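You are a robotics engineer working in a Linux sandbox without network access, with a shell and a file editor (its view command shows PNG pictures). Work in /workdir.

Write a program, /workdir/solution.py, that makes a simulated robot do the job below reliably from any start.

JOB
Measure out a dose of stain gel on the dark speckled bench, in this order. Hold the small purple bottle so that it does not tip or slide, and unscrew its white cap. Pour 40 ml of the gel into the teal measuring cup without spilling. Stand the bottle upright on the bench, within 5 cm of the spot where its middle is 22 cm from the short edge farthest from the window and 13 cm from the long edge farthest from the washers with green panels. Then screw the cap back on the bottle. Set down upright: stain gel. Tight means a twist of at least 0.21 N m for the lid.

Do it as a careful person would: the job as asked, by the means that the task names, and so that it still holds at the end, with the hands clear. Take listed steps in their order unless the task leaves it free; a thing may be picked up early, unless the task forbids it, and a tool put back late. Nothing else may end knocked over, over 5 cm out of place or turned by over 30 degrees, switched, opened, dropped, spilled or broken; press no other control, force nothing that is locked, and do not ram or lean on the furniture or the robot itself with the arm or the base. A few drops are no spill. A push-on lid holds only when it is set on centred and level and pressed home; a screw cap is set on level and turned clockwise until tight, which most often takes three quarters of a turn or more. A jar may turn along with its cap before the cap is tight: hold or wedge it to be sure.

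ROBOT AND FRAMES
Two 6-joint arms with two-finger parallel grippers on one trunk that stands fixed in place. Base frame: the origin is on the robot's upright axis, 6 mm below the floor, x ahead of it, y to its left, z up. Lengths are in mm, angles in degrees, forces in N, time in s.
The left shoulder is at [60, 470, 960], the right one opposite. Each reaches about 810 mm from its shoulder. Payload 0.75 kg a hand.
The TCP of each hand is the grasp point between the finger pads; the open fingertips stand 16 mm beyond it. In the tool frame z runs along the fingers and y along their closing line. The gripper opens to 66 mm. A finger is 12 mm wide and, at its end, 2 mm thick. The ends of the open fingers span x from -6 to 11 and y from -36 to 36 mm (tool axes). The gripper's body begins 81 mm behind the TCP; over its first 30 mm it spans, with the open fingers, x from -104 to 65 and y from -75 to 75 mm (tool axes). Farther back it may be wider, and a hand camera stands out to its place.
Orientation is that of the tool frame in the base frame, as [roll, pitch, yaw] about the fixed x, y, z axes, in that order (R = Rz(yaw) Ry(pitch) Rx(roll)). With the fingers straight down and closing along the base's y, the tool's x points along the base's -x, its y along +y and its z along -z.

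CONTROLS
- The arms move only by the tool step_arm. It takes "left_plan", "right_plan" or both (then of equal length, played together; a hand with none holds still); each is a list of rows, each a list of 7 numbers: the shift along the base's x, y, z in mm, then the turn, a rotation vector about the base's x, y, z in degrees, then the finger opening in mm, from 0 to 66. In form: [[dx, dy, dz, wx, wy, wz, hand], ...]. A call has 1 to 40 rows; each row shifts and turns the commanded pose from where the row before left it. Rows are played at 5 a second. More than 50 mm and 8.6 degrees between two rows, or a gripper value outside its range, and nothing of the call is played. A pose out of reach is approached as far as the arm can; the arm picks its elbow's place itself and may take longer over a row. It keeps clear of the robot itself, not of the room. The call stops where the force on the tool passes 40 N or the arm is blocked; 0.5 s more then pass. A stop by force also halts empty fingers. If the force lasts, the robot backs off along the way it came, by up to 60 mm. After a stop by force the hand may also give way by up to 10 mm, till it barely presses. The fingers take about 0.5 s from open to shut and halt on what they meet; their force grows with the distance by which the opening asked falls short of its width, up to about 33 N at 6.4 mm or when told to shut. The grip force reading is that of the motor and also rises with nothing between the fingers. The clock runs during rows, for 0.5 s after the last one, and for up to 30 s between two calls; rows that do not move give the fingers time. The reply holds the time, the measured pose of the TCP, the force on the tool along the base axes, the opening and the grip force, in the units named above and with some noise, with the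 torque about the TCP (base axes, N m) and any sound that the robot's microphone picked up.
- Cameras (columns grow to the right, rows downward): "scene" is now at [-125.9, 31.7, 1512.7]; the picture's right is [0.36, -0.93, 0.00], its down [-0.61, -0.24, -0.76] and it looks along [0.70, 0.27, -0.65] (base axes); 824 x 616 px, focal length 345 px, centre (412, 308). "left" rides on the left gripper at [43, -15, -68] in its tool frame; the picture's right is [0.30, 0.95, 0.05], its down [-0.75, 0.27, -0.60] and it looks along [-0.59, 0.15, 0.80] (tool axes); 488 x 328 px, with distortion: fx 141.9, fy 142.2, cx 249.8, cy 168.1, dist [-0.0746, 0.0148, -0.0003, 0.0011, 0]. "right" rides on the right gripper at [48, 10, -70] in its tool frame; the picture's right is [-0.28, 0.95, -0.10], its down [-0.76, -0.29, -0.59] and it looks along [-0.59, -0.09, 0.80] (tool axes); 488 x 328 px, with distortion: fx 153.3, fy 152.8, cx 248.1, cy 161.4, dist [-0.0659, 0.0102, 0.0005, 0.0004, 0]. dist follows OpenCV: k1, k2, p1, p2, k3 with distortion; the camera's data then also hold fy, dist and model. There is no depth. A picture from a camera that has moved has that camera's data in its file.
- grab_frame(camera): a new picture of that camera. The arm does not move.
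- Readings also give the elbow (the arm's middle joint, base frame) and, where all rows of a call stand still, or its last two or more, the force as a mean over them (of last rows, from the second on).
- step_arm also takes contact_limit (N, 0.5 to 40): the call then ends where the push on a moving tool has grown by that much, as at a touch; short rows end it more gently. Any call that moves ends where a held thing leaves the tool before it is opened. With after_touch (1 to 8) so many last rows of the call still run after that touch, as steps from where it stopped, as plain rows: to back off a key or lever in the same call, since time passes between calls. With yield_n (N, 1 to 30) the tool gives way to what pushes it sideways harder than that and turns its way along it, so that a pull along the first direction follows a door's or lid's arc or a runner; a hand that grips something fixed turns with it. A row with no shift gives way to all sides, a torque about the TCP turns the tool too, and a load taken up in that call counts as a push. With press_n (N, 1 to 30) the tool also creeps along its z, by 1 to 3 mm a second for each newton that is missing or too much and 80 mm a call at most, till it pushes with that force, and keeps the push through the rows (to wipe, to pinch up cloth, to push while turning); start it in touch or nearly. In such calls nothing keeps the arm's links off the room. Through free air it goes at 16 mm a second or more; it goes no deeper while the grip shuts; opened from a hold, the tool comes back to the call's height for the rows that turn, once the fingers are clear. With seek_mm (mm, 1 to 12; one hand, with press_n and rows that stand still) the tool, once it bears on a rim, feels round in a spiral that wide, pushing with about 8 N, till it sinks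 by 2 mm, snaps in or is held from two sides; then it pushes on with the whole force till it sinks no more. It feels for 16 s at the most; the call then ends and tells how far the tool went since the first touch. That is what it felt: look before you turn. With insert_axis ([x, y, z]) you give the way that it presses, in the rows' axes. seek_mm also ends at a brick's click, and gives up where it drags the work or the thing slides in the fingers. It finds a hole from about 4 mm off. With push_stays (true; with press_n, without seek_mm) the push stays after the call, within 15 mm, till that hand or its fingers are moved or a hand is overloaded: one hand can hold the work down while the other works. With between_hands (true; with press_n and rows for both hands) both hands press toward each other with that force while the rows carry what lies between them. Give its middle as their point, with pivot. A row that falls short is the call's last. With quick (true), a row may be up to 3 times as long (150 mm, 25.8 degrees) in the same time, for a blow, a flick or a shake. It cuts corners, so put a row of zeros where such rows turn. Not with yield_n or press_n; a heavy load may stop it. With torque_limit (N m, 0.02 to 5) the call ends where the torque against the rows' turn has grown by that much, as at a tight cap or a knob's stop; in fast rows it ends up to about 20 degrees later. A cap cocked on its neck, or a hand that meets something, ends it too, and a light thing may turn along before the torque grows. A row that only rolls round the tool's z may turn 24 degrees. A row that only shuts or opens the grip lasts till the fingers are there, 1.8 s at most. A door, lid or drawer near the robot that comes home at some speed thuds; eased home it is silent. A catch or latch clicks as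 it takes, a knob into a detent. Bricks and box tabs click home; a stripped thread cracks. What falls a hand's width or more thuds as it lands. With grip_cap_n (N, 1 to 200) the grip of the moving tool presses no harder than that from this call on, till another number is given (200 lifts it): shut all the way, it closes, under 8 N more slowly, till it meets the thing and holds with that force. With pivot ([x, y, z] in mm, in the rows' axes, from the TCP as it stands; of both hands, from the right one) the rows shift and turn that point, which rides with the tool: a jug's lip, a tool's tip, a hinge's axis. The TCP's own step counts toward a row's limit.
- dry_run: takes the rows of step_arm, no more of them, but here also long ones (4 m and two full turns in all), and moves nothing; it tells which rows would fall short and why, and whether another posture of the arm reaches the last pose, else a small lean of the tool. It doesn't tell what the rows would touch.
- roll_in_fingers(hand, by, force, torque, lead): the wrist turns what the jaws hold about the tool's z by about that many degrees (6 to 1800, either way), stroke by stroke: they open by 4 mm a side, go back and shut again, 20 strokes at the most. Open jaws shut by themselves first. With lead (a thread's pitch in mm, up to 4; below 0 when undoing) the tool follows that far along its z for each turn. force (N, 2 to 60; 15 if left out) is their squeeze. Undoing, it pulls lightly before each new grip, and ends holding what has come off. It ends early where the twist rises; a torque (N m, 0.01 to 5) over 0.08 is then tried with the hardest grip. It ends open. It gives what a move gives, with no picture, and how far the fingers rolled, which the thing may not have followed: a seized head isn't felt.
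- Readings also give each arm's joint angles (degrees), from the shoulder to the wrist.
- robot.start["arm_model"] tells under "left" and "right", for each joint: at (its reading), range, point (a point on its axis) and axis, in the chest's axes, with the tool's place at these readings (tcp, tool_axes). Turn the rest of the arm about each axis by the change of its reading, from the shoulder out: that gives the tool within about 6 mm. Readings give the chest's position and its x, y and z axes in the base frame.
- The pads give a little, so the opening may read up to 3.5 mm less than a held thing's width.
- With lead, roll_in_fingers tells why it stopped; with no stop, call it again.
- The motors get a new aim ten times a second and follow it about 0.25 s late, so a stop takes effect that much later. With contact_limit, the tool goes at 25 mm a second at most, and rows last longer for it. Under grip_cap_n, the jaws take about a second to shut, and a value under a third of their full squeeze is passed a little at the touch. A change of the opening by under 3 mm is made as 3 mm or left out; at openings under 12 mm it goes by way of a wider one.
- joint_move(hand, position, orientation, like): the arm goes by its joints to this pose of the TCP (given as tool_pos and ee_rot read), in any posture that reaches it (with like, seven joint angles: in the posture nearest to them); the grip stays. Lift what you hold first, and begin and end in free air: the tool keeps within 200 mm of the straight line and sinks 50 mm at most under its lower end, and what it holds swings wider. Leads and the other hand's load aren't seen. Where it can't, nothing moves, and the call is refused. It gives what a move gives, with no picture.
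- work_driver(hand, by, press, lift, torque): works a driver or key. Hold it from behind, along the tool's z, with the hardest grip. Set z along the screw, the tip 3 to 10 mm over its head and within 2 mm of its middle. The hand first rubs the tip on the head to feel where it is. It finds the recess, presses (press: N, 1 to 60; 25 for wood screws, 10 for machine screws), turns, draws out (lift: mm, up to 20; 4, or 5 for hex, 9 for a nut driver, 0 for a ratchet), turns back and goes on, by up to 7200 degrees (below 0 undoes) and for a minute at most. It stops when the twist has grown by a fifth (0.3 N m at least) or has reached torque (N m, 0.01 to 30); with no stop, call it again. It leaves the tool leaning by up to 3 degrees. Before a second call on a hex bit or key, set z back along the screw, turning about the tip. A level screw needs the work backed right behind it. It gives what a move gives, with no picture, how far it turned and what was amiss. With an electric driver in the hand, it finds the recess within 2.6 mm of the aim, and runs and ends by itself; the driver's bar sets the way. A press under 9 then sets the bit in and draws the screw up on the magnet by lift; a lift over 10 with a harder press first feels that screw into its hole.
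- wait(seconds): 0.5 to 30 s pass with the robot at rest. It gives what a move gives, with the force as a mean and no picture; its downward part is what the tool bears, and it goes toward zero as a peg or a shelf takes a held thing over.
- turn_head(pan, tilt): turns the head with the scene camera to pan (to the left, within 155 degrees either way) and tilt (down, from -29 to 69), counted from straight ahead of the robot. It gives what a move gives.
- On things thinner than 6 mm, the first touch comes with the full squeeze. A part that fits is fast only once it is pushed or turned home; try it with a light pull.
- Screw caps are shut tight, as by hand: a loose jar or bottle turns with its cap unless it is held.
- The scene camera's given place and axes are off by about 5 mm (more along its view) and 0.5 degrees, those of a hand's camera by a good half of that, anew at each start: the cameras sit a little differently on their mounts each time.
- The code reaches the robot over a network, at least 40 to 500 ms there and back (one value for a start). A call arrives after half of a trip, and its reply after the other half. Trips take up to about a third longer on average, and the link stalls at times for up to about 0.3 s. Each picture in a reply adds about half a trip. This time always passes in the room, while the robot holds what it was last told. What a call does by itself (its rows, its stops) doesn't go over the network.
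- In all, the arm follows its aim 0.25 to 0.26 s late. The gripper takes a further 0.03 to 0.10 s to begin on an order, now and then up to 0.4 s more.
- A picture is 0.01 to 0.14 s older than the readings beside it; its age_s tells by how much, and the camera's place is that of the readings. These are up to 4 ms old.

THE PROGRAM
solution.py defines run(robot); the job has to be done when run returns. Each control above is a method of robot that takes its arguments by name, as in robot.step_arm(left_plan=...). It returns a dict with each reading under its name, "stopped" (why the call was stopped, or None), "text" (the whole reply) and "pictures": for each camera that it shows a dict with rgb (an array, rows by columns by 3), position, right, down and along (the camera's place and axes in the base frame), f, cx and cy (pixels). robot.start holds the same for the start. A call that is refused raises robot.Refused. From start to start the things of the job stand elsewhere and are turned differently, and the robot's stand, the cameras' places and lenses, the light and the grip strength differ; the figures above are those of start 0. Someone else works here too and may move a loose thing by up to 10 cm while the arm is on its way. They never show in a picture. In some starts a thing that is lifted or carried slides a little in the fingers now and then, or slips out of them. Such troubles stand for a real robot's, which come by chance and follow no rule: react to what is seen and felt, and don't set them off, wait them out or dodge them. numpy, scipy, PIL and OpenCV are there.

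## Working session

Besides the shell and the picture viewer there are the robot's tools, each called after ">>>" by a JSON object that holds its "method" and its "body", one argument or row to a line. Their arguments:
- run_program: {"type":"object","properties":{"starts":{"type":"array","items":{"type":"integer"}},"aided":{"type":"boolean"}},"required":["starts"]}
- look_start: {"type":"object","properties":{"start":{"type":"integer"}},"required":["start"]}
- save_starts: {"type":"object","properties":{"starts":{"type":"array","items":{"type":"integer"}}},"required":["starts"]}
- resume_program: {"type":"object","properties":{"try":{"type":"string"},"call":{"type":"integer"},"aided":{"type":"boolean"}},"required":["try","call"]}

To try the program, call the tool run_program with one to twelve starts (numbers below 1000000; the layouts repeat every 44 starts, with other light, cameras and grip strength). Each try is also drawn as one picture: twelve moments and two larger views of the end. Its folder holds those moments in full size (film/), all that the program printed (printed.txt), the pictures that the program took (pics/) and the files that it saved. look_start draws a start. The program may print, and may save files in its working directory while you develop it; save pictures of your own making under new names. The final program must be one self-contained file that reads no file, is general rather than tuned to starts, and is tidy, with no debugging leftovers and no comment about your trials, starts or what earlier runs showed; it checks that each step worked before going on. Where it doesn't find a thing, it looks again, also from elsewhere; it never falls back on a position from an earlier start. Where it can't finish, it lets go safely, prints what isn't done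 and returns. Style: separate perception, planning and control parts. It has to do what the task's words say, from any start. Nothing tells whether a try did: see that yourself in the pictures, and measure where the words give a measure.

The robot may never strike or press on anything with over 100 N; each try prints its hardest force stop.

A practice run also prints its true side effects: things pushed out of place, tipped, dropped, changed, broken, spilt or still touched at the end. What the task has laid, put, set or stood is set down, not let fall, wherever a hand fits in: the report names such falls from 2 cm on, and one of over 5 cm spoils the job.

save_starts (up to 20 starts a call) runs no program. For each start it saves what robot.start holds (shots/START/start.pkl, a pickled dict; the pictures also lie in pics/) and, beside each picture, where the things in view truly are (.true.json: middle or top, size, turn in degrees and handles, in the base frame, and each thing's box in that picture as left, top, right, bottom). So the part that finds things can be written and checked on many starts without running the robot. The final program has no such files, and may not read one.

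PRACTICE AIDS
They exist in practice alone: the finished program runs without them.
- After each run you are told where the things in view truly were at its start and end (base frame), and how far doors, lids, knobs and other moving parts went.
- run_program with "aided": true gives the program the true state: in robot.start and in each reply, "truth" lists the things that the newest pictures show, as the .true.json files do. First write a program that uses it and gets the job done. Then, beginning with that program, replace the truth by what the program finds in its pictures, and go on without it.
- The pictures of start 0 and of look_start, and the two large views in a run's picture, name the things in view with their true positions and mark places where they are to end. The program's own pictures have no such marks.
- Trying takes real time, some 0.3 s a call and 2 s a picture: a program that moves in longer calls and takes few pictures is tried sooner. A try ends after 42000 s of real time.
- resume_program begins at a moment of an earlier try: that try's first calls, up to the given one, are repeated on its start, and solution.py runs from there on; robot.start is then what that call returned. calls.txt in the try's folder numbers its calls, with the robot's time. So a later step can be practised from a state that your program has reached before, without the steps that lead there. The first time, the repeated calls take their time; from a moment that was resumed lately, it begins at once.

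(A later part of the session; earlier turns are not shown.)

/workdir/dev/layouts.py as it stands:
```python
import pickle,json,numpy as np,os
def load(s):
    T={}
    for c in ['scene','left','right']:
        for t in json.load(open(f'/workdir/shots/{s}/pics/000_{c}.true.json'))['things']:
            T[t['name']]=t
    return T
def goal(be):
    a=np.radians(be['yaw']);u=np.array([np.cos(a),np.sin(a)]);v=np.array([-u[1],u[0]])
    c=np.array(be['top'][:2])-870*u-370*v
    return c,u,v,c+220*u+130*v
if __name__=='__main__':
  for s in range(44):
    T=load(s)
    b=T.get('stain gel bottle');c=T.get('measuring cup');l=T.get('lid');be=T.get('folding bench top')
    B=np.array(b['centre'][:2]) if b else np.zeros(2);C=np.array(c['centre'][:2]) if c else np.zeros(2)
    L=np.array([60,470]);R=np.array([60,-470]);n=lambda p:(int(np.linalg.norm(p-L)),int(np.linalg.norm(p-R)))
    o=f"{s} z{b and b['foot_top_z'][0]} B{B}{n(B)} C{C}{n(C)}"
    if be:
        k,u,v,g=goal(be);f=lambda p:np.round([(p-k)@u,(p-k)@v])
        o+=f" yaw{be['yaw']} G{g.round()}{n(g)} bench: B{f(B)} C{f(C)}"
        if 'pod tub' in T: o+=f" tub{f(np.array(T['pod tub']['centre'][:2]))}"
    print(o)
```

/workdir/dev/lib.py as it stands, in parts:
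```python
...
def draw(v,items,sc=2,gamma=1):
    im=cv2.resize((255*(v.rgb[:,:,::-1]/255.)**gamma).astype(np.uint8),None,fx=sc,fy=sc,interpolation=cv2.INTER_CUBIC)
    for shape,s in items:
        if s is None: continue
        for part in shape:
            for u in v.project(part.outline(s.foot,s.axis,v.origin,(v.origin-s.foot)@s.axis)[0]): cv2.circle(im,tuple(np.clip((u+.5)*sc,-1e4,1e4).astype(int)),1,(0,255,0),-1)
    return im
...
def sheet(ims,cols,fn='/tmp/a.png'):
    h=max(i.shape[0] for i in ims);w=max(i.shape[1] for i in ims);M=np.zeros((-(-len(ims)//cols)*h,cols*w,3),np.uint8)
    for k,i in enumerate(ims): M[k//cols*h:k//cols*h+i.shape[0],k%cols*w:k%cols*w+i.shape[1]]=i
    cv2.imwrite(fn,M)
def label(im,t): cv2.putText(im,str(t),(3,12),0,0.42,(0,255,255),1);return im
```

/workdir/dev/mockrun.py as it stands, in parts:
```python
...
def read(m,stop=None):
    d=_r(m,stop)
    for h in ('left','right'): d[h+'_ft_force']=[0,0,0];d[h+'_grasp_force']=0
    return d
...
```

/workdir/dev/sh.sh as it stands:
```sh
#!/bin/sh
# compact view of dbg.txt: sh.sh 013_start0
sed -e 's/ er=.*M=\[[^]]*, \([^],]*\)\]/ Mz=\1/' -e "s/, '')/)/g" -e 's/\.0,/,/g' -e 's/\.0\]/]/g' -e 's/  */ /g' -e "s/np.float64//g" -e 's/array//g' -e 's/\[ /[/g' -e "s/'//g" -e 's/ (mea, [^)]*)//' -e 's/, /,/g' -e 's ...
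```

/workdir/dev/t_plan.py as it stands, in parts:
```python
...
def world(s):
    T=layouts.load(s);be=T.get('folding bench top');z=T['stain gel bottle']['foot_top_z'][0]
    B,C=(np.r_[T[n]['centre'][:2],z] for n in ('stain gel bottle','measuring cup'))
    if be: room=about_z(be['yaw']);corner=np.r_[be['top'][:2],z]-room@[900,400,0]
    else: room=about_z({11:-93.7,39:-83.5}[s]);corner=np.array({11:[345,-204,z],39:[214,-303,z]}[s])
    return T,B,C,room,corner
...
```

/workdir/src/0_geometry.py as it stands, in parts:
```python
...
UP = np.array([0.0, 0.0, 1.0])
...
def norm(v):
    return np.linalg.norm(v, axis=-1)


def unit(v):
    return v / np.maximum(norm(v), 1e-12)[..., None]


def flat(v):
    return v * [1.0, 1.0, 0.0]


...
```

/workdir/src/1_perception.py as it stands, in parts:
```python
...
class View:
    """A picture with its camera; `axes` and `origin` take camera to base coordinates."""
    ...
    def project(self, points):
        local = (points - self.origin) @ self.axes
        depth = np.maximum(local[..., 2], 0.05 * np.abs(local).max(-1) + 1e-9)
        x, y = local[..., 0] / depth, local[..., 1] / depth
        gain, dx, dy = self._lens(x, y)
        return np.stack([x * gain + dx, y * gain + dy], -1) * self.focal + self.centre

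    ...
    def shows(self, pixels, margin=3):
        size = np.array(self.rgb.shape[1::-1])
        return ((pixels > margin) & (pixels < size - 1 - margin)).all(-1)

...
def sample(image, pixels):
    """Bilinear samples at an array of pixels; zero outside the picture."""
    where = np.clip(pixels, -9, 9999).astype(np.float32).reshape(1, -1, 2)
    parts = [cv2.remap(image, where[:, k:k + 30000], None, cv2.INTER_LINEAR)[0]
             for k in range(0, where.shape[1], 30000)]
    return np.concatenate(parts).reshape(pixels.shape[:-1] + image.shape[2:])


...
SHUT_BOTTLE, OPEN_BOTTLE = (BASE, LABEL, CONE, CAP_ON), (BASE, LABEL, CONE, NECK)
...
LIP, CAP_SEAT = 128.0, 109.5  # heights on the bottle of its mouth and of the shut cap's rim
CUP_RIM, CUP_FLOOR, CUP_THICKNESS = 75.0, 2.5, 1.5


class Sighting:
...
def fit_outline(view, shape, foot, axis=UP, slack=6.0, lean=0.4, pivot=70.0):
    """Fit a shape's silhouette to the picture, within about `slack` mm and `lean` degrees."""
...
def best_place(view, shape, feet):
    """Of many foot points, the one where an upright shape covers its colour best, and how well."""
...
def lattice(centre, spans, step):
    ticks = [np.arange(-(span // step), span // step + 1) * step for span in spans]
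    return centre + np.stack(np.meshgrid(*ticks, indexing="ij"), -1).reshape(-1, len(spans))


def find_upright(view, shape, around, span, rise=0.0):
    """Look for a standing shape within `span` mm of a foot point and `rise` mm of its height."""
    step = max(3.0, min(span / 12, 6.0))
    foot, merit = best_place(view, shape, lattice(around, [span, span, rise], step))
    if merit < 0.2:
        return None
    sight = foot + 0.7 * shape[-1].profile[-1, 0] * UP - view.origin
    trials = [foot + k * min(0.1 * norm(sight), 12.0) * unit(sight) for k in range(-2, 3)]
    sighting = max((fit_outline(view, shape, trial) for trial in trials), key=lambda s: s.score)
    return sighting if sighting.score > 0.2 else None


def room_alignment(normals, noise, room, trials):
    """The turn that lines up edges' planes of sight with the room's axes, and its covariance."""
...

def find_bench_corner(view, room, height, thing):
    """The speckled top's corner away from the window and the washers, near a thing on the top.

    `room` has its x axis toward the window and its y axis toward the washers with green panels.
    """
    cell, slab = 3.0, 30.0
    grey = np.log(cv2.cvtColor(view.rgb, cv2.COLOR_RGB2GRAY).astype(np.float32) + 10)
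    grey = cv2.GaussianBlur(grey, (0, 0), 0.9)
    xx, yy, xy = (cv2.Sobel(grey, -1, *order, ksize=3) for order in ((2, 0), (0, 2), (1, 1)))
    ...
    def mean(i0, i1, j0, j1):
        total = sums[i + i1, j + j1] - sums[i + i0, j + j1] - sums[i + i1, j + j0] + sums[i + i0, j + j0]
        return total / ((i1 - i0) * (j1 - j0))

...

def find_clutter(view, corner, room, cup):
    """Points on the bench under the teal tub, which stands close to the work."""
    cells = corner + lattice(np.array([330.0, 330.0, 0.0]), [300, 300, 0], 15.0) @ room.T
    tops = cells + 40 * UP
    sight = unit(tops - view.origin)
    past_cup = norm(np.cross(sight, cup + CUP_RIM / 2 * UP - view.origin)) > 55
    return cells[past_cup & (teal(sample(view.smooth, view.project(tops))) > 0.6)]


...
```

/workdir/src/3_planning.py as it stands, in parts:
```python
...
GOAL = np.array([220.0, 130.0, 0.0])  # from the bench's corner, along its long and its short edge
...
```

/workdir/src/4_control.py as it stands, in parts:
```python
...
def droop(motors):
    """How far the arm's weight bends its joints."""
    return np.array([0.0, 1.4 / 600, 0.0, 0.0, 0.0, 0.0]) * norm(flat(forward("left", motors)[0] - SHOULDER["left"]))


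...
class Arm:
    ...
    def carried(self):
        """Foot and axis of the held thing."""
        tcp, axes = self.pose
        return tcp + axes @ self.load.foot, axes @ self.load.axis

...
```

```bash
cd /workdir && sed -n '/#69 /,/#102 /p' runs/013_start0/dbg.txt | sed -e 's/  */ /g' -e 's/\[ /[/g' -e 's/, /,/g' -e 's/ t=[0-9.]*//' -e "s/('mea.*//" -e 's/ g=[0-9.]*//' -e 's/\.[0-9 ]\([] ,]\)/\1/g' -e 's/\. / /g' | cut -c1-170; cd dev; python - <<'EOF'
from lib import *
M=pickle.load(open(f'/workdir/runs/013_start0/mov.pkl','rb'))
for m in M:
    if m['n'] in (69,70,72,73,74,75,78,92,93,95,96,97,101): print(m['n'],m['r']['left_ft_force'],m['r']['left_moment'],m['r']['left_grip_width'],m['r']['left_tool_pos'],'lag',(m['cmd']+droop(m['q'])-m['q']))
EOF
```

```text
 #69 step2 r p=[499 -36 1004] e=[0 0 -1] er=[-0 0 -0] F=[-12 -14 4] M=[0,0.19,0.05] w=21 q=[52 28 101 33 -44 -24.] 
> pinch_cap [501 -34 885] 
 #70 step14 r p=[499 -33 1005] e=[-2 1 -0] er=[-0 -0 0] F=[-19 -8 5] M=[-0.12,0.04,-0.35] w=21 q=[27 43 74 -80 -71 63.] 
> sweep (65.35 True) 
 #71 step1 r p=[499 -33 1005] e=[0 -0 0] er=[-0 -0 0] F=[4 -0 2] M=[0.06,0.04,0.36] w=21 q=[27 43 74 -80 -71 63.] 
 #72 step2 r p=[499 -33 1005] e=[0 -0 0] er=[-0 0 0] F=[-5 -3 0] M=[0.14,0.09,-0.01] w=48 q=[27 43 74 -80 -71 63.] 
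 #73 step14 r p=[509 -42 1003] e=[9 -9 -1] er=[-0 -0 -1] F=[-9 -21 4] M=[-0.46,0.31,1.14] w=47 q=[50 29 100 33 -45 -24.] 
> sweep (66.65 True) 
> release_cap [499 -33 884] 
 #74 step2 r p=[508 -43 1003] e=[8 -9 -1] er=[-0 0 -1] F=[-3 -21 1] M=[-0.57,0.16,1.28] w=46 q=[51 29 100 34 -45 -25.] 
 #75 step2 r p=[504 -36 1006] e=[4 -3 1] er=[1 0 -0] F=[-4 -16 -1] M=[0.03,0.05,0.47] w=46 q=[51 29 100 33 -45 -23.] 
 #76 step1 r p=[502 -33 1008] e=[2 -0 3] er=[0 -0 -0] F=[5 -4 -2] M=[0.08,0.18,0.34] w=47 q=[52 29 100 32 -45 -23.] 
 #77 step1 r p=[501 -32 1007] e=[1 0 2] er=[0 -0 0] F=[9 1 -0] M=[-0.03,0,0.42] w=47 q=[52 29 99 33 -45 -23.] 
 #78 step1 r p=[499 -32 1007] e=[-0 0 2] er=[0 -0 -0] F=[12 5 2] M=[-0.12,0.55,0.43] w=47 q=[52 29 100 33 -45 -23.] 
 #79 look right ('sta',[508,-33,950],29,1,'') ('lid',[507,-34,1007],94,1,'') 
> find_upright S([505 -31 886] [-0 -0] 0.32) 
> see_cap S([505 -31 886] [-0 -0] 0.32) 
 #80 step1 r p=[500 -31 1008] e=[-4 0 1] er=[-0 -0 0] F=[-14 -21 6] M=[0.19,0.19,0.37] w=47 q=[52 29 99 33 -44 -24.] 
 #81 step1 r p=[502 -30 1008] e=[-2 1 1] er=[-0 0 0] F=[-15 -19 6] M=[0.11,0.17,0.42] w=47 q=[52 29 99 32 -44 -24.] 
 #82 step1 r p=[503 -29 1008] e=[-1 2 1] er=[0 -0 0] F=[-14 -21 8] M=[-0,0.74,0.91] w=47 q=[52 29 99 33 -44 -24.] 
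 #83 step1 r p=[503 -30 1008] e=[-1 2 1] er=[0 -0 0] F=[-6 -8 5] M=[0.01,0.26,0.58] w=47 q=[52 29 99 33 -44 -24.] 
 #84 step1 r p=[503 -29 1008] e=[-0 2 1] er=[0 0 0] F=[-1 1 3] M=[0.27,0.37,0.18] w=47 q=[51 29 99 32 -44 -23.] 
 #85 look right ('sta',[512,-30,950],30,1,'') ('lid',[511,-31,1007],94,1,'') 
> find_upright S([508 -28 886] [-0 -0] 0.33) 
> see_cap S([508 -28 886] [-0 -0] 0.33) 
 #86 step1 r p=[505 -28 1008] e=[-2 0 1] er=[0 -0 0] F=[-17 -18 10] M=[0.07,0.55,0.82] w=47 q=[51 30 98 33 -44 -24.] 
 #87 step1 r p=[506 -27 1008] e=[-1 1 1] er=[0 -0 0] F=[-18 -19 10] M=[0.14,0.46,0.71] w=47 q=[51 30 98 33 -43 -24.] 
 #88 step1 r p=[507 -27 1008] e=[-1 1 1] er=[0 0 0] F=[-19 -15 10] M=[0.24,0.57,0.61] w=47 q=[51 30 97 33 -43 -24.] 
 #89 step1 r p=[507 -27 1008] e=[-1 1 1] er=[0 0 0] F=[-14 -10 13] M=[0.01,1.07,0.78] w=48 q=[51 30 97 33 -43 -24.] 
 #90 step1 r p=[507 -27 1008] e=[-1 1 1] er=[0 0 0] F=[-15 -11 14] M=[0.11,1.39,0.77] w=48 q=[51 30 97 33 -43 -24.] 
 #91 look right ('sta',[515,-27,950],30,1,'') ('lid',[515,-28,1007],95,1,'') 
> find_upright S([511 -25 885] [-0 -0] 0.33) 
> see_cap S([511 -25 885] [-0 -0] 0.33) 
 #92 step2 r p=[508 -27 1003] e=[-0 1 -3] er=[-1 -0 -0] F=[-12 -10 9] M=[0.34,0,0] w=22 q=[51 31 97 33 -44 -25.] 
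> pinch_cap [511 -25 885] 
 #93 step14 r p=[511 -26 1003] e=[-0 -1 -0] er=[0 0 0] F=[-23 -9 11] M=[0.01,0.26,-0.45] w=22 q=[28 46 69 -80 -71 65.] 
> sweep (65.32 True) 
 #94 step1 r p=[511 -27 1003] e=[-0 -0 0] er=[0 -0 0] F=[-5 0 8] M=[0.03,0.24,-0.44] w=22 q=[27 46 69 -80 -71 65.] 
 #95 step2 r p=[510 -26 1004] e=[-1 0 0] er=[0 -0 0] F=[-7 -4 1] M=[-0.13,0.07,-0.32] w=48 q=[27 46 69 -80 -71 65.] 
 #96 step14 r p=[525 -42 999] e=[13 -15 -4] er=[-1 -0 -1] F=[-16 -28 10] M=[-0.55,0,2] w=46 q=[49 31 97 32 -43 -25.] 
> sweep (67.33 True) 
> release_cap [511 -27 882] 
 #97 step3 r p=[524 -42 999] e=[13 -15 -4] er=[-0 0 -2] F=[-6 -24 0] M=[-0.33,0.07,0.94] w=45 q=[50 31 97 34 -44 -25.] 
 #98 step3 r p=[524 -40 999] e=[13 -13 -4] er=[-0 0 -2] F=[-8 -27 -2] M=[-0.31,0.16,1.06] w=45 q=[50 31 96 34 -43 -24.] 
 #99 step2 r p=[524 -39 1001] e=[12 -12 -2] er=[0 0 -1] F=[8 -10 -1] M=[-0.39,0.43,1.05] w=45 q=[50 31 96 33 -43 -24.] 
 #100 step2 r p=[520 -34 1004] e=[8 -7 0] er=[0 -0 -0] F=[11 -4 -1] M=[-0.43,0.51,1.07] w=45 q=[50 31 96 32 -44 -23.] 
 #101 step2 r p=[519 -35 1004] e=[8 -8 0] er=[-0 -0 -0] F=[11 -1 -3] M=[-0.15,-0.25,0.67] w=46 q=[50 31 97 32 -43 -24.] 
 #102 look right ('sta',[518,-26,952],28,14,'') ('lid',[522,-39,1008],154,14,'') 
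69 [-6.7, 11.8, 0.6] [-0.28, 0.03, -0.33] 40.3 [489.6, -48.5, 952.5] lag [-0.1  1.5 -1.  -0.2 -0.2 -0. ]
70 [-7.9, 11.6, 0.3] [0.33, 0.16, 0.4] 40.3 [492.0, -46.6, 952.6] lag [-0.5  1.5 -1.2 -0.3 -0.2  0.1]
72 [-9.7, 9.3, 2.1] [0.15, 0.14, 0.37] 40.3 [485.7, -51.8, 952.6] lag [-0.1  0.4 -0.5  0.1  0.2 -0.4]
73 [-5.6, 13.3, 3.1] [-0.18, 0.13, -0.69] 40.3 [496.5, -42.8, 952.5] lag [ 1.2  1.5 -1.1  0.3 -0.4  0.2]
74 [-6.2, 15.3, 1.9] [-0.19, 0.17, -0.51] 40.3 [496.4, -42.8, 952.6] lag [ 2.1  0.8 -1.1 -0.8 -0.3  1.3]
75 [-5.3, 16.0, 1.8] [-0.49, -0.14, -0.62] 40.3 [496.2, -43.0, 952.6] lag [ 1.5  0.2 -0.6 -1.2  0.3  0.6]
78 [-7.0, 15.3, 1.3] [0.05, -0.34, -0.03] 40.3 [495.5, -43.7, 952.9] lag [ 1.   0.5  0.3 -0.7 -0.2 -0.6]
92 [-3.4, 14.6, -0.1] [-0.32, -0.02, -0.31] 40.3 [501.5, -39.1, 952.5] lag [-1.   2.3  0.1 -0.5 -0.1 -0.7]
93 [-4.3, 14.4, -0.3] [-0.24, 0.33, 0.0] 40.3 [503.1, -38.0, 952.7] lag [-0.8  2.5 -0.6 -1.   0.4 -0.3]
95 [-6.4, 10.3, 0.7] [0.06, 0.18, 0.09] 40.3 [489.8, -49.1, 952.6] lag [-0.8  1.7  0.   0.1  0.5 -1.2]
96 [0.8, 20.6, 0.4] [-0.41, 0.12, -1.8] 40.3 [506.7, -34.5, 952.8] lag [ 1.2  2.5 -0.9  0.8 -0.1 -0.1]
97 [-2.2, 19.6, 1.8] [-0.1, -0.04, -0.65] 40.3 [507.0, -34.3, 952.8] lag [ 2.7  0.5 -0.9 -0.6  0.1  0.9]
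101 [-2.1, 18.1, 0.9] [-0.07, -0.14, -0.45] 40.3 [505.6, -35.4, 952.8] lag [ 2.3 -0.3 -0.1 -0.3  0.3 -0.1]
```

```bash
cd /workdir/dev && python - <<'EOF'
from lib import *
L=pickle.load(open(f'/workdir/runs/013_start10/log.pkl','rb'))
ims=[]
for cam,ws in (('right',(66,21)),):
  for w in ws:
    P=[l['r']['pictures'][cam]['rgb'] for l in L if l['cam']==cam and abs(l['rd'][cam+'_grip_width']-w)<1.2];print(len(P),[l['rd'][cam+'_grip_width'] for l in L if l['cam']==cam and abs(l['rd'][cam+'_grip_width']-w)<1.2])
    im=(255*(np.mean(P,0)/255.)**.5).astype(np.uint8)[:,:,::-1]
    im=cv2.resize(im,None,fx=1.6,fy=1.6,interpolation=cv2.INTER_CUBIC)
    l=[l for l in L if l['cam']==cam][0];v=View(cam,l['r']['pictures'][cam],l['rd']).carried(np.zeros(3),np.eye(3))
    for s in (1,-1):
        for z in (16,0,-20,-40,-60):
            u=(v.project(np.array([[x,s*(w/2+1),z] for x in (-20,-10,0,10,20)],float))+.5)*1.6
            cv2.polylines(im,[u.astype(np.int32)],False,(0,255,0),1)
            for p in u: cv2.circle(im,tuple(p.astype(int)),2,(0,0,255),-1)
    ims.append(im)
sheet(ims,2);print(v.origin)
EOF
```

```text
7 [65.9, 65.9, 65.9, 65.9, 65.9, 65.9, 65.9]
10 [21.3, 21.1, 21.1, 21.1, 21.1, 21.1, 21.1, 21.1, 21.1, 21.1]
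[ 53.2  17.4 -73.3]
```

View /tmp/a.png

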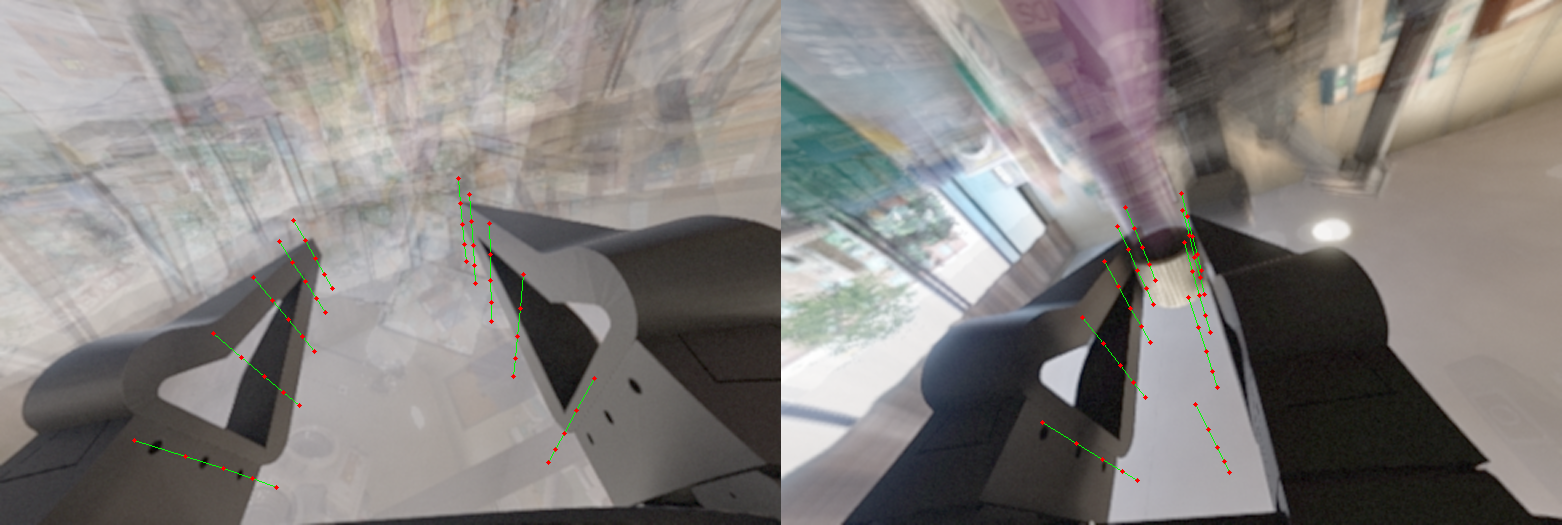

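```bash
cd /workdir && sh dev/sh.sh 013_start30 | grep -n "look\|^>" | sed -n '38,62p' | cut -c1-150
```

```text
49:> find_upright S([736.2 -182 878.5] [0.1 -0 ] 0.47) 
50:> find_upright S([455.4 -153.2 878.1] [0.1 0.3] 0.61) 
51:> find_upright None T81
52:> find_bench_corner [295.7 -266.2 877.1] 
53:> find_bench_corner [294.3 -260 877.1] 
54:> find_bench_corner [297.1 -260.3 877.1] 
55:> map_bench None T81
56:> calibrate None T81
57:> plan_goal_hold (0.50 [506.3 -130 877.1] -68.36 27.30 87.30) 
58:> plan_goal_hold (0.62 [506.3 -130 877.1] 62.30 -73.36 -38.36) 
59:> choose_hands None T82
60: #32 look right (sta,[447,-158,940],-52,0) (lid,[447,-158,996],-52,0)
62: #34 look right (sta,[447,-158,940],-52,0) (lid,[447,-158,996],-52,0)
64: #36 look right (sta,[447,-158,940],-52,0) (lid,[447,-158,996],-52,0)
66: #38 look right (sta,[447,-158,940],-52,0) (lid,[447,-158,996],-52,0)
68: #40 look right (sta,[447,-158,940],-52,0) (lid,[447,-158,996],-52,0)
70: #42 look right (sta,[447,-158,940],-52,0) (lid,[447,-158,996],-52,0)
72: #44 look right (sta,[447,-158,940],-52,0) (lid,[447,-158,996],-52,0)
74: #47 look scene (sta,[447,-158,940],-52,0) (lid,[447,-158,996],-52,0)
75:> find_upright S([451.5 -161.6 871.4] [0.1 0.4] 0.67) 
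76:> find_upright S([720.1 -191.7 882.3] [0 0.2] 0.68) 
77:> find None T128
78:> find_upright None T128
79:> find_upright S([728.4 -190 877.9] [-0.1 -0 ] 0.79) 
80:> find_upright S([438.3 -161.9 880.3] [-0.1 -0 ] 0.61) 
```

```bash
cd /workdir && sh dev/sh.sh 013_start30 | grep "look\|^>" | sed -n '63,108p' | cut -c1-110 | sed 's/ (lid.*//' | paste - - ; cd dev; python -c "
from t_plan import *
for s in (0,4,10,13,30,41):
    T,B,C,room,corner=world(s);print(s,B,C,corner,corner+room@GOAL)"
```

```text
> find_upright None T128	> find_upright S([436.3 -160.7 878.8] [-0 -0] 0.57) 
> find_upright S([722 -193.8 879.5] [-0 -0] 0.77) 	> find_upright S([433 -156.7 875.9] [0.4 -0.2] 0.50) 
> find_upright S([727.6 -189 878 ] [-0.1 -0.1] 0.73) 	> find_upright S([436.8 -156.6 875.6] [-0 0.3] 0.44) 
> find_upright S([732.2 -192.8 875.9] [-0.1 -0 ] 0.74) 	> find_upright S([437 -154.5 878.4] [-0.4 -0 ] 0.48) 
> find_upright S([730.3 -191 877.3] [-0 0.1] 0.60) 	> find_bench_corner [291.6 -265.7 878.2] 
> find_bench_corner [289.9 -262.6 878.2] 	> find_bench_corner [295.9 -263.1 878.2] 
> map_bench None T129	> calibrate None T129
> plan_goal_hold (0.51 [502.9 -134.2 878.2] -68.76 27.17 87.17) 	> plan_goal_hold (0.64 [502.9 -134.2 878.2] 62.17 -73.76 -38.76) 
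> choose_hands None T130	 #51 look right (sta,[447,-158,940],-52,0)
> find_upright S([440.4 -162.8 877.8] [-0.1 0.5] 0.51) 	 #55 look right (sta,[447,-158,940],-52,0)
> find_upright S([441 -161.6 887.3] [0 0.4] 0.29) 	> close_on_bottle False 
> grasp_bottle False 	> withdraw None T162
 #61 look scene (sta,[447,-158,940],-52,0)	> find_upright S([449.4 -164.7 870.9] [0.1 0.3] 0.67) 
> find_upright S([714.8 -195.9 884.7] [0 0.2] 0.67) 	> find None T166
> plan_goal_hold (0.51 [502.9 -134.1 878.2] -68.76 27.18 87.18) 	> plan_goal_hold (0.64 [502.9 -134.1 878.2] 62.18 -73.76 -38.76) 
> choose_hands None T167	 #65 look right (sta,[447,-158,940],-52,0)
> find_upright S([440.6 -163 877.9] [0 0.6] 0.51) 	 #69 look right (sta,[447,-158,940],-52,0)
> find_upright S([442.3 -158.2 880.7] [-0.3 -0.9] 0.33) 	> close_on_bottle False 
> grasp_bottle False 	> withdraw None T197
 #75 look scene (sta,[447,-158,940],-52,0)	> find_upright S([449.1 -164.8 871 ] [0.1 0.4] 0.68) 
> find_upright S([714.7 -196.1 884.5] [0 0.1] 0.69) 	> find None T200
> plan_goal_hold (0.51 [502.9 -134.1 878.2] -68.76 27.18 87.18) 	> plan_goal_hold (0.64 [502.9 -134.1 878.2] 62.18 -73.76 -38.76) 
> choose_hands None T201	 #79 look right (sta,[447,-158,940],-52,0)
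0 [497. -44. 886.] [635. -12. 886.] [ 287.3 -222.2  886. ] [ 515.8 -107.9  886. ]
4 [388. 132. 889.] [694. 114. 889.] [250.1 -55.6 889. ] [467.8  78.2 889. ]
10 [557. 148. 882.] [690.  96. 882.] [ 237.6 -110.3  882. ] [462.   11.9 882. ]
13 [ 523. -114.  871.] [ 510. -202.  871.] [ 306.2 -241.2  871. ] [ 528.4 -115.1  871. ]
30 [ 447. -158.  876.] [ 732. -192.  876.] [ 309.3 -262.2  876. ] [ 537.8 -147.9  876. ]
41 [ 437. -447.  878.] [ 336. -649.  878.] [ 282.7 -187.3  878. ] [ 401.  -413.8  878. ]
```

```bash
cd /workdir/dev && cat > cf.py <<'EOF'
from lib import *
def views(r):
    out={}
    for l in pickle.load(open(f'/workdir/runs/{r}/log.pkl','rb')):
        v=View(l['cam'],l['r']['pictures'][l['cam']],l['rd']);v.origin,v.axes=l['origin'],l['axes'];v.l=l;out[l['n']]=v
    return out
def up(im): return np.ascontiguousarray(im[::-1,::-1])
if __name__=='__main__':
    V=views('013_start30');ims=[]
    for n in (51,55,69):
        s=fit_outline(V[n],SHUT_BOTTLE,np.array([440.4,-162.8,877.8]),slack=3,lean=1);print(n,s.foot,s.axis*57,s.score,V[n].focal,V[n].mount[0])
        ims.append(label(up(draw(V[n],[(SHUT_BOTTLE,s)],1.6,.7))[:,130:650].copy(),n))
    sheet(ims,3)
EOF
python cf.py; for s in 0 4 10 13 41; do grep "find_bench_corner" ../runs/013_start$s/dbg.txt | tail -3 | cut -c20- | tr '\n' ' '; echo; done
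```

```text
51 [ 440.1 -163.4  877.8] [ 0.1  0.8 57. ] 0.5100926066505506 [180.9 181.4] [ 55.3  14.7 -71. ]
55 [ 440.9 -161.7  878.8] [-0.   0.3 57. ] 0.45962826314925764 [180.9 181.4] [ 55.1  14.2 -71.1]
69 [ 441.1 -161.8  878.5] [-0.1  0.3 57. ] 0.4528829352022026 [180.9 181.4] [ 55.1  14.5 -71.1]
 [ 281.2 -231.1  885.8]   [ 279.1 -230.9  885.8]   [ 276.1 -230.7  885.8]  
 [244.2 -51.5 889.6]   [241.7 -51.5 889.6]   [232.7 -48.7 889.6]  
 [ 231.7 -110.   883.2]   [ 229.  -109.9  883.2]   [ 223.6 -106.7  883.2]  
 [ 472.1 -738.9  871.2]   [ 283.  -247.3  871.2]   [ 288.8 -247.5  871.2]  
 [ 272.9 -202.1  880.5]   [ 262.5 -201.2  880.5]   [ 273.1 -203.3  880.5]  
```

View /tmp/a.png

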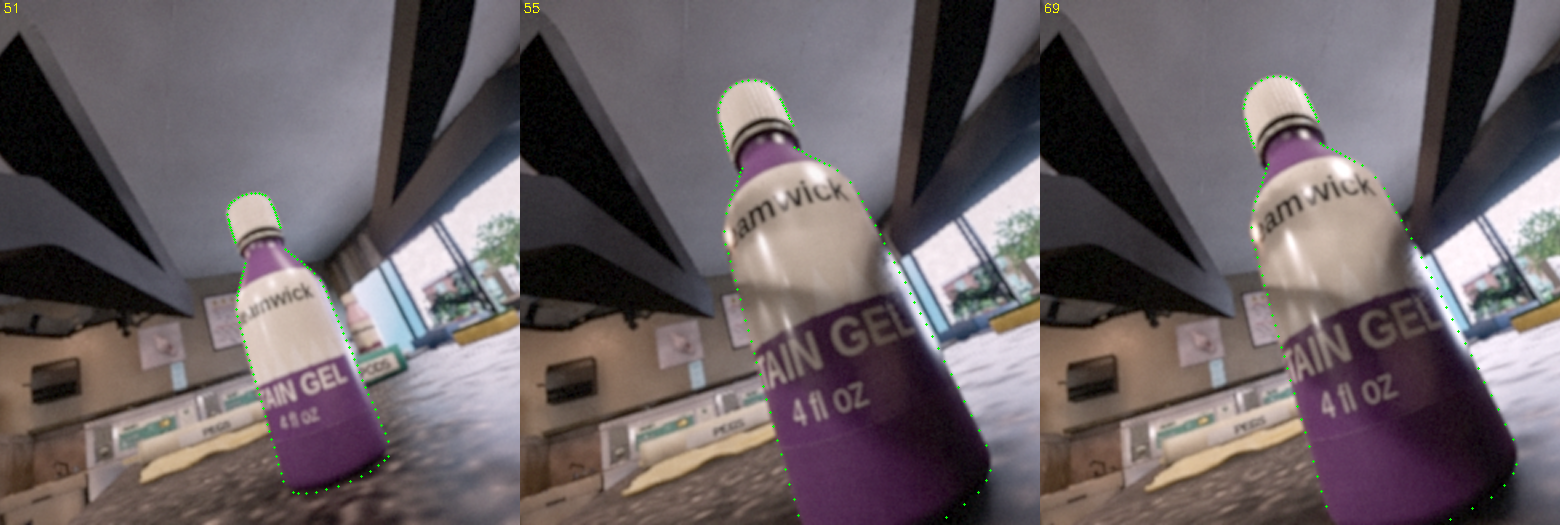

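```bash
cd /workdir/dev && cat > t_corner.py <<'EOF'
from t_plan import *
from cf import views
rows=[]
for s in range(44):
    if s in (11,39): continue
    T,B,C,room,corner=world(s);st=pickle.load(open(f'/workdir/shots/{s}/start.pkl','rb'));v=View('scene',st['pictures']['scene'],st)
    c=find_bench_corner(v,room,B[2],C);b=find_upright(v,SHUT_BOTTLE,B,40)
    if c is None or b is None: print(s,'none',c,b);continue
    m=b.foot+50*UP;m=v.origin+(m-v.origin)*(B[2]+50-v.origin[2])/(m[2]-v.origin[2])
    e=(c-corner)@room;eb=flat(m-B)@room;k=(corner-v.origin)@room/(v.origin[2]-B[2]);rows.append([s,*e[:2],*(e-eb)[:2],*k[:2]])
R=np.array(rows);np.set_printoptions(precision=2)
print('abs',R[:,1:3].mean(0),R[:,1:3].std(0),'rel',R[:,3:5].mean(0),R[:,3:5].std(0))
for j in (0,1): print(np.polyfit(R[:,5+j],R[:,3+j],1),R[:,5+j].min(),R[:,5+j].max())
print(R[np.abs(R[:,3:5]).max(1)>8])
for s in (0,4,10,13,30,41):
    T,B,C,room,corner=world(s);o=[]
    for v in [v for v in views(f'013_start{s}').values() if v.name=='scene'][:6]:
        if v.l['n']>20: continue
        v.origin,v.axes=v.mount;c=find_bench_corner(v,room,B[2],C);o.append((v.l['rd']['head pan, tilt'],None if c is None else ((c-corner)@room)[:2].round()))
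    print(s,*[f'{a}{b}' for a,b in o])
EOF
python t_corner.py
```

```text
abs [-4.65  1.  ] [7.94 8.43] rel [-4.32  0.58] [6.46 8.26]
[-37.82  18.57] 0.16277867644194727 0.7579040589614933
[10.4   2.26] -0.47036514432611637 0.6632393094540617
[[  0.    -4.36  -5.01  -7.86 -10.82   0.69  -0.36]
 [  1.    -7.84  14.48   0.06  17.     0.51   0.42]
 [  2.    15.07  31.09   8.72  19.59   0.4    0.44]
 [  5.    -4.27  -9.91 -11.36  -8.31   0.69  -0.33]
 [  6.    -6.81  10.8   -3.01   8.83   0.57  -0.12]
 [  8.    13.32  -3.22   5.45  -9.33   0.57  -0.11]
 [  9.     5.71   9.87   8.05  13.1    0.34   0.53]
 [ 10.    -0.71  -1.99 -11.07  -3.28   0.64  -0.23]
 [ 13.    -0.66  -4.22  -9.89   3.74   0.71  -0.41]
 [ 14.     9.17  17.29   7.98  19.23   0.29   0.61]
 [ 18.     1.25  -6.56 -11.53  -8.25   0.66  -0.35]
 [ 20.    -4.95  -2.74  -9.11  -6.21   0.66  -0.38]
 [ 21.    -2.42  -0.56 -11.08  -1.43   0.72  -0.47]
 [ 25.   -16.7   -3.35  -8.03  -3.57   0.63  -0.23]
 [ 26.    -3.65  -2.94 -12.09  -9.55   0.64  -0.28]
 [ 27.     3.69  10.71  12.99  17.44   0.42   0.39]
 [ 28.   -18.95   1.62  -9.44   0.87   0.69  -0.38]
 [ 29.    -7.09  -5.71  -8.68  -6.31   0.72  -0.31]
 [ 32.    -2.41  -3.59  -9.76  -0.27   0.57  -0.28]
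 [ 34.    -2.53  -1.2   -9.15   0.27   0.6   -0.12]
 [ 36.    -8.55  -6.43  -8.85  -5.32   0.71  -0.33]
 [ 37.     3.12  -6.09   8.89  -4.32   0.32   0.66]
 [ 40.    -5.88  10.15 -11.56  10.35   0.61  -0.21]
 [ 41.     8.31  -7.9    6.33 -10.91   0.16   0.66]
 [ 43.    -6.99   9.27  -4.2   12.74   0.74  -0.4 ]]
0 [21.3, 38.1][-5. -2.] [21.3, 38.1][-5. -2.] [-2.4, 44.9][-1. -5.] [-27.5, 52.1][ 3. -8.] [9.5, 56.0][-3. -5.]
4 [-10.7, 38.1][6. 4.] [-10.7, 38.1][6. 4.] [12.6, 45.0][ 0. 10.] [-12.4, 52.1][1. 4.] [24.7, 56.0][-14.  13.]
10 [36.1, 38.0][ 4. -2.] [36.1, 38.0][ 4. -2.] [11.2, 45.1][ 1. -5.] [-13.9, 52.0][-2. -8.] [23.0, 55.9][-1. -2.]
13 [18.7, 38.1][ -2. -10.] [18.7, 38.1][ -2. -10.] [-17.5, 44.9][ 190. -508.] [-42.5, 52.0][-19. -10.] [-5.6, 56.0][ -7. -13.]
30 [15.4, 37.9][-10.  11.] [15.4, 37.9][-10.  11.] [-16.1, 45.1][-9. -1.] [-41.0, 51.9][-11.   2.] [-4.2, 55.9][-11.   5.]
41 [-41.4, 38.1][ 8. -8.] [-41.4, 38.1][ 8. -8.] [-55.1, 45.0][ 8. -6.] [-80.1, 52.0][  8. -11.] [-43.3, 55.9][12. -9.]
```

```bash
cd /workdir/dev && cat > t_corner2.py <<'EOF'
from t_plan import *
ims=[]
for s in (0,1,2,13,14,21,37,41):
    T,B,C,room,corner=world(s);st=pickle.load(open(f'/workdir/shots/{s}/start.pkl','rb'));v=View('scene',st['pictures']['scene'],st)
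    t=np.arange(-70,230,1.);P=corner+np.stack(np.meshgrid(t,t,[0.],indexing='ij'),-1)[:,:,0]@room.T
    im=(255*(sample(v.rgb.astype(np.float32),v.project(P))/255)**.6).astype(np.uint8)[:,:,::-1].copy()
    im[70,::6]=im[::6,70]=(0,255,0);ims.append(label(im,s))
    if s==0: print(T['folding bench top'])
sheet(ims,4)
EOF
python t_corner2.py
```

```text
{'name': 'folding bench top', 'top': [1213.0, 114.0, 886.0], 'size': [1740.0, 740.0], 'yaw': -4.0}
```

View /tmp/a.png

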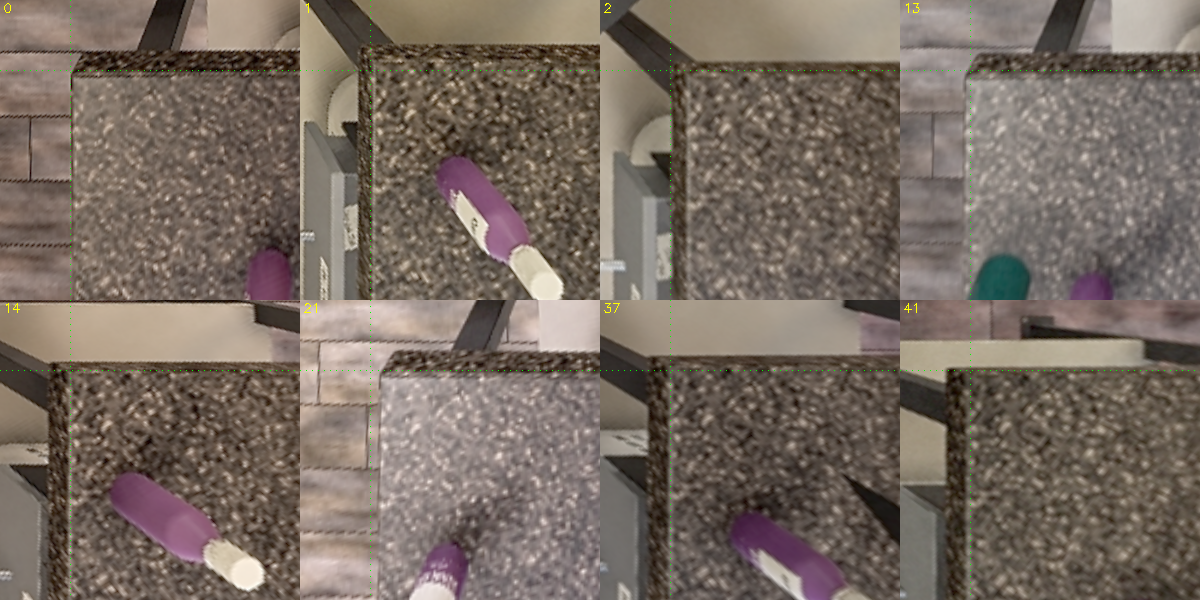

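```bash
cd /workdir && python - <<'EOF'
import re
p='src/1_perception.py';s=open(p).read()
a=s.index('def find_bench_corner');b=s.index('def find_clutter')
s=s[:a]+'''def log_grey(view):
    return cv2.GaussianBlur(np.log(cv2.cvtColor(view.rgb, cv2.COLOR_RGB2GRAY).astype(np.float32) + 10), (0, 0), 0.9)


def specks(view):
    xx, yy, xy = (cv2.Sobel(log_grey(view), -1, *order, ksize=3) for order in ((2, 0), (0, 2), (1, 1)))
    return np.clip(-(xx + yy) / 2 - np.hypot((xx - yy) / 2, xy), 0, 0.15)


def top_edge(views, corner, inward, along):
    """How far inward of the speckled area's border the top begins: a side in view is speckled too."""
    eye = views[0].origin - corner
    side = int(BENCH_SLAB * -(eye @ inward) / eye[2])
    if side < 3:
        return 0.0
    steps = np.arange(-30.0, 25.0 + side)
    strip = corner + steps[:, None, None] * inward + np.arange(30.0, 250.0, 2.0)[:, None] * along
    edges = []
    for view in views:
        profile = np.median(sample(log_grey(view), view.project(strip)), axis=1)
        rise = gaussian_filter1d(profile, 2.5, order=1, mode="nearest")
        edges.append(steps[side + np.argmax(0.5 * rise[side:] - rise[:-side])])
    return np.median(edges)


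def find_bench_corner(views, room, thing):
    """The speckled top's corner away from the window and the washers, near the foot of a thing on it.

    `room` has its x axis toward the window and its y axis toward the washers with green panels.
    """
    ticks = np.arange(-650.0, 500.0, 3.0)
    plan = thing + np.stack(np.meshgrid(ticks, ticks, [0.0], indexing="ij"), -1)[:, :, 0] @ room.T
    pixels = [view.project(plan) for view in views]
    shown = sum(view.shows(p, 0) for view, p in zip(views, pixels))
    sums = cv2.integral(sum(sample(specks(view), p) for view, p in zip(views, pixels)) / np.maximum(shown, 1))
    i, j = np.meshgrid(*[np.nonzero((ticks > -560) & (ticks < 0))[0]] * 2, indexing="ij")

    def mean(i0, i1, j0, j1):
        total = sums[i + i1, j + j1] - sums[i + i0, j + j1] - sums[i + i1, j + j0] + sums[i + i0, j + j0]
        return total / ((i1 - i0) * (j1 - j0))

    short = sum(mean(0, w, 0, 110) - mean(-w, 0, 0, 110) for w in (5, 20))
    long = sum(mean(0, 110, 0, w) - mean(0, 110, -w, 0) for w in (5, 20))
    best = np.unravel_index(np.argmax(short + long + 2 * np.minimum(short, long)), i.shape)
    if min(short[best], long[best]) < 0.5 * mean(0, 60, 0, 60)[best]:
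        return None
    corner, (u, v, _) = plan[i[best], j[best]], room.T
    return corner + top_edge(views, corner, u, v) * u + top_edge(views, corner, v, u) * v


'''+s[b:]
s=s.replace("CUP_RIM, CUP_FLOOR, CUP_THICKNESS = 75.0, 2.5, 1.5\n","CUP_RIM, CUP_FLOOR, CUP_THICKNESS = 75.0, 2.5, 1.5\nBENCH_SLAB = 30.0\n")
s=s.replace('''    foot, merit = best_place(view, shape, lattice(around, [span, span, rise], step))
    if merit < 0.2:
        return None
    sight = foot + 0.7 * shape[-1].profile[-1, 0] * UP - view.origin
    trials = [foot + k * min(0.1 * norm(sight), 12.0) * unit(sight) for k in range(-2, 3)]
    sighting = max((fit_outline(view, shape, trial) for trial in trials), key=lambda s: s.score)
''','''    foot, merit = best_place(view, shape, lattice(around, [span, span, rise], step))
    if merit < 0.2:
        return None
    sight = foot + 0.7 * shape[-1].profile[-1, 0] * UP - view.origin
    trials = [foot + k * min(0.1 * norm(sight), 12.0) * unit(sight) for k in range(-2, 3)]
    fits = [fit_outline(view, shape, trial) for trial in trials]
    if norm(foot - around) < 30:
        fits.append(fit_outline(view, shape, around, slack=3))
    sighting = max(fits, key=lambda fit: fit.score)
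''')
open(p,'w').write(s)
EOF
cd dev; python - <<'EOF'
s=open('t_corner.py').read()
s=s.replace("c=find_bench_corner(v,room,B[2],C);b=","c=find_bench_corner([v],room,C);b=")
a=s.index("    for v in [v for")
s=s[:a]+'''    vs=[v for v in views(f'013_start{s}').values() if v.name=='scene'][2:5]
    for v in vs: v.origin,v.axes=v.mount
    b=find_upright(vs[0],SHUT_BOTTLE,B,40);m=b.foot+50*UP;v=vs[0];m=v.origin+(m-v.origin)*(B[2]+50-v.origin[2])/(m[2]-v.origin[2])
    print(s,((find_bench_corner(vs,room,C)-corner)@room)[:2],(flat(m-B)@room)[:2])
'''
open('t_corner.py','w').write(s)
EOF
python t_corner.py
```

```text
abs [-2.75 -1.3 ] [5.5  6.39] rel [-2.4 -1.7] [2.81 5.61]
[-4.29  0.2 ] 0.16277867644194727 0.7579040589614933
[-1.8 -2. ] -0.47036514432611637 0.6632393094540617
[[  0.    -0.8   -5.01  -4.26 -10.68   0.69  -0.36]
 [  5.     1.25  -9.91  -5.93  -8.35   0.69  -0.33]
 [  6.    -2.77  10.8    1.03   8.83   0.57  -0.12]
 [  8.     6.3   -3.22  -1.57  -9.33   0.57  -0.11]
 [ 18.     5.31  -6.56  -7.28  -8.27   0.66  -0.35]
 [ 26.     2.1   -2.94  -6.32  -9.52   0.64  -0.28]
 [ 27.    -8.64 -16.97   0.66 -10.24   0.42   0.39]
 [ 40.    -2.15  10.15  -7.83  10.32   0.61  -0.21]
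 [ 43.    -4.98   9.27  -2.19  12.74   0.74  -0.4 ]]
0 [ 3.2  -5.01] [9.54 6.75]
4 [3.78 3.87] [3.01 4.66]
10 [ 3.93 -4.99] [ 9.57 -3.76]
13 [ -3.87 -13.22] [ 0.92 -8.1 ]
30 [-7.22  1.56] [-4.48  2.42]
41 [  1.28 -16.56] [3.01 5.26]
```

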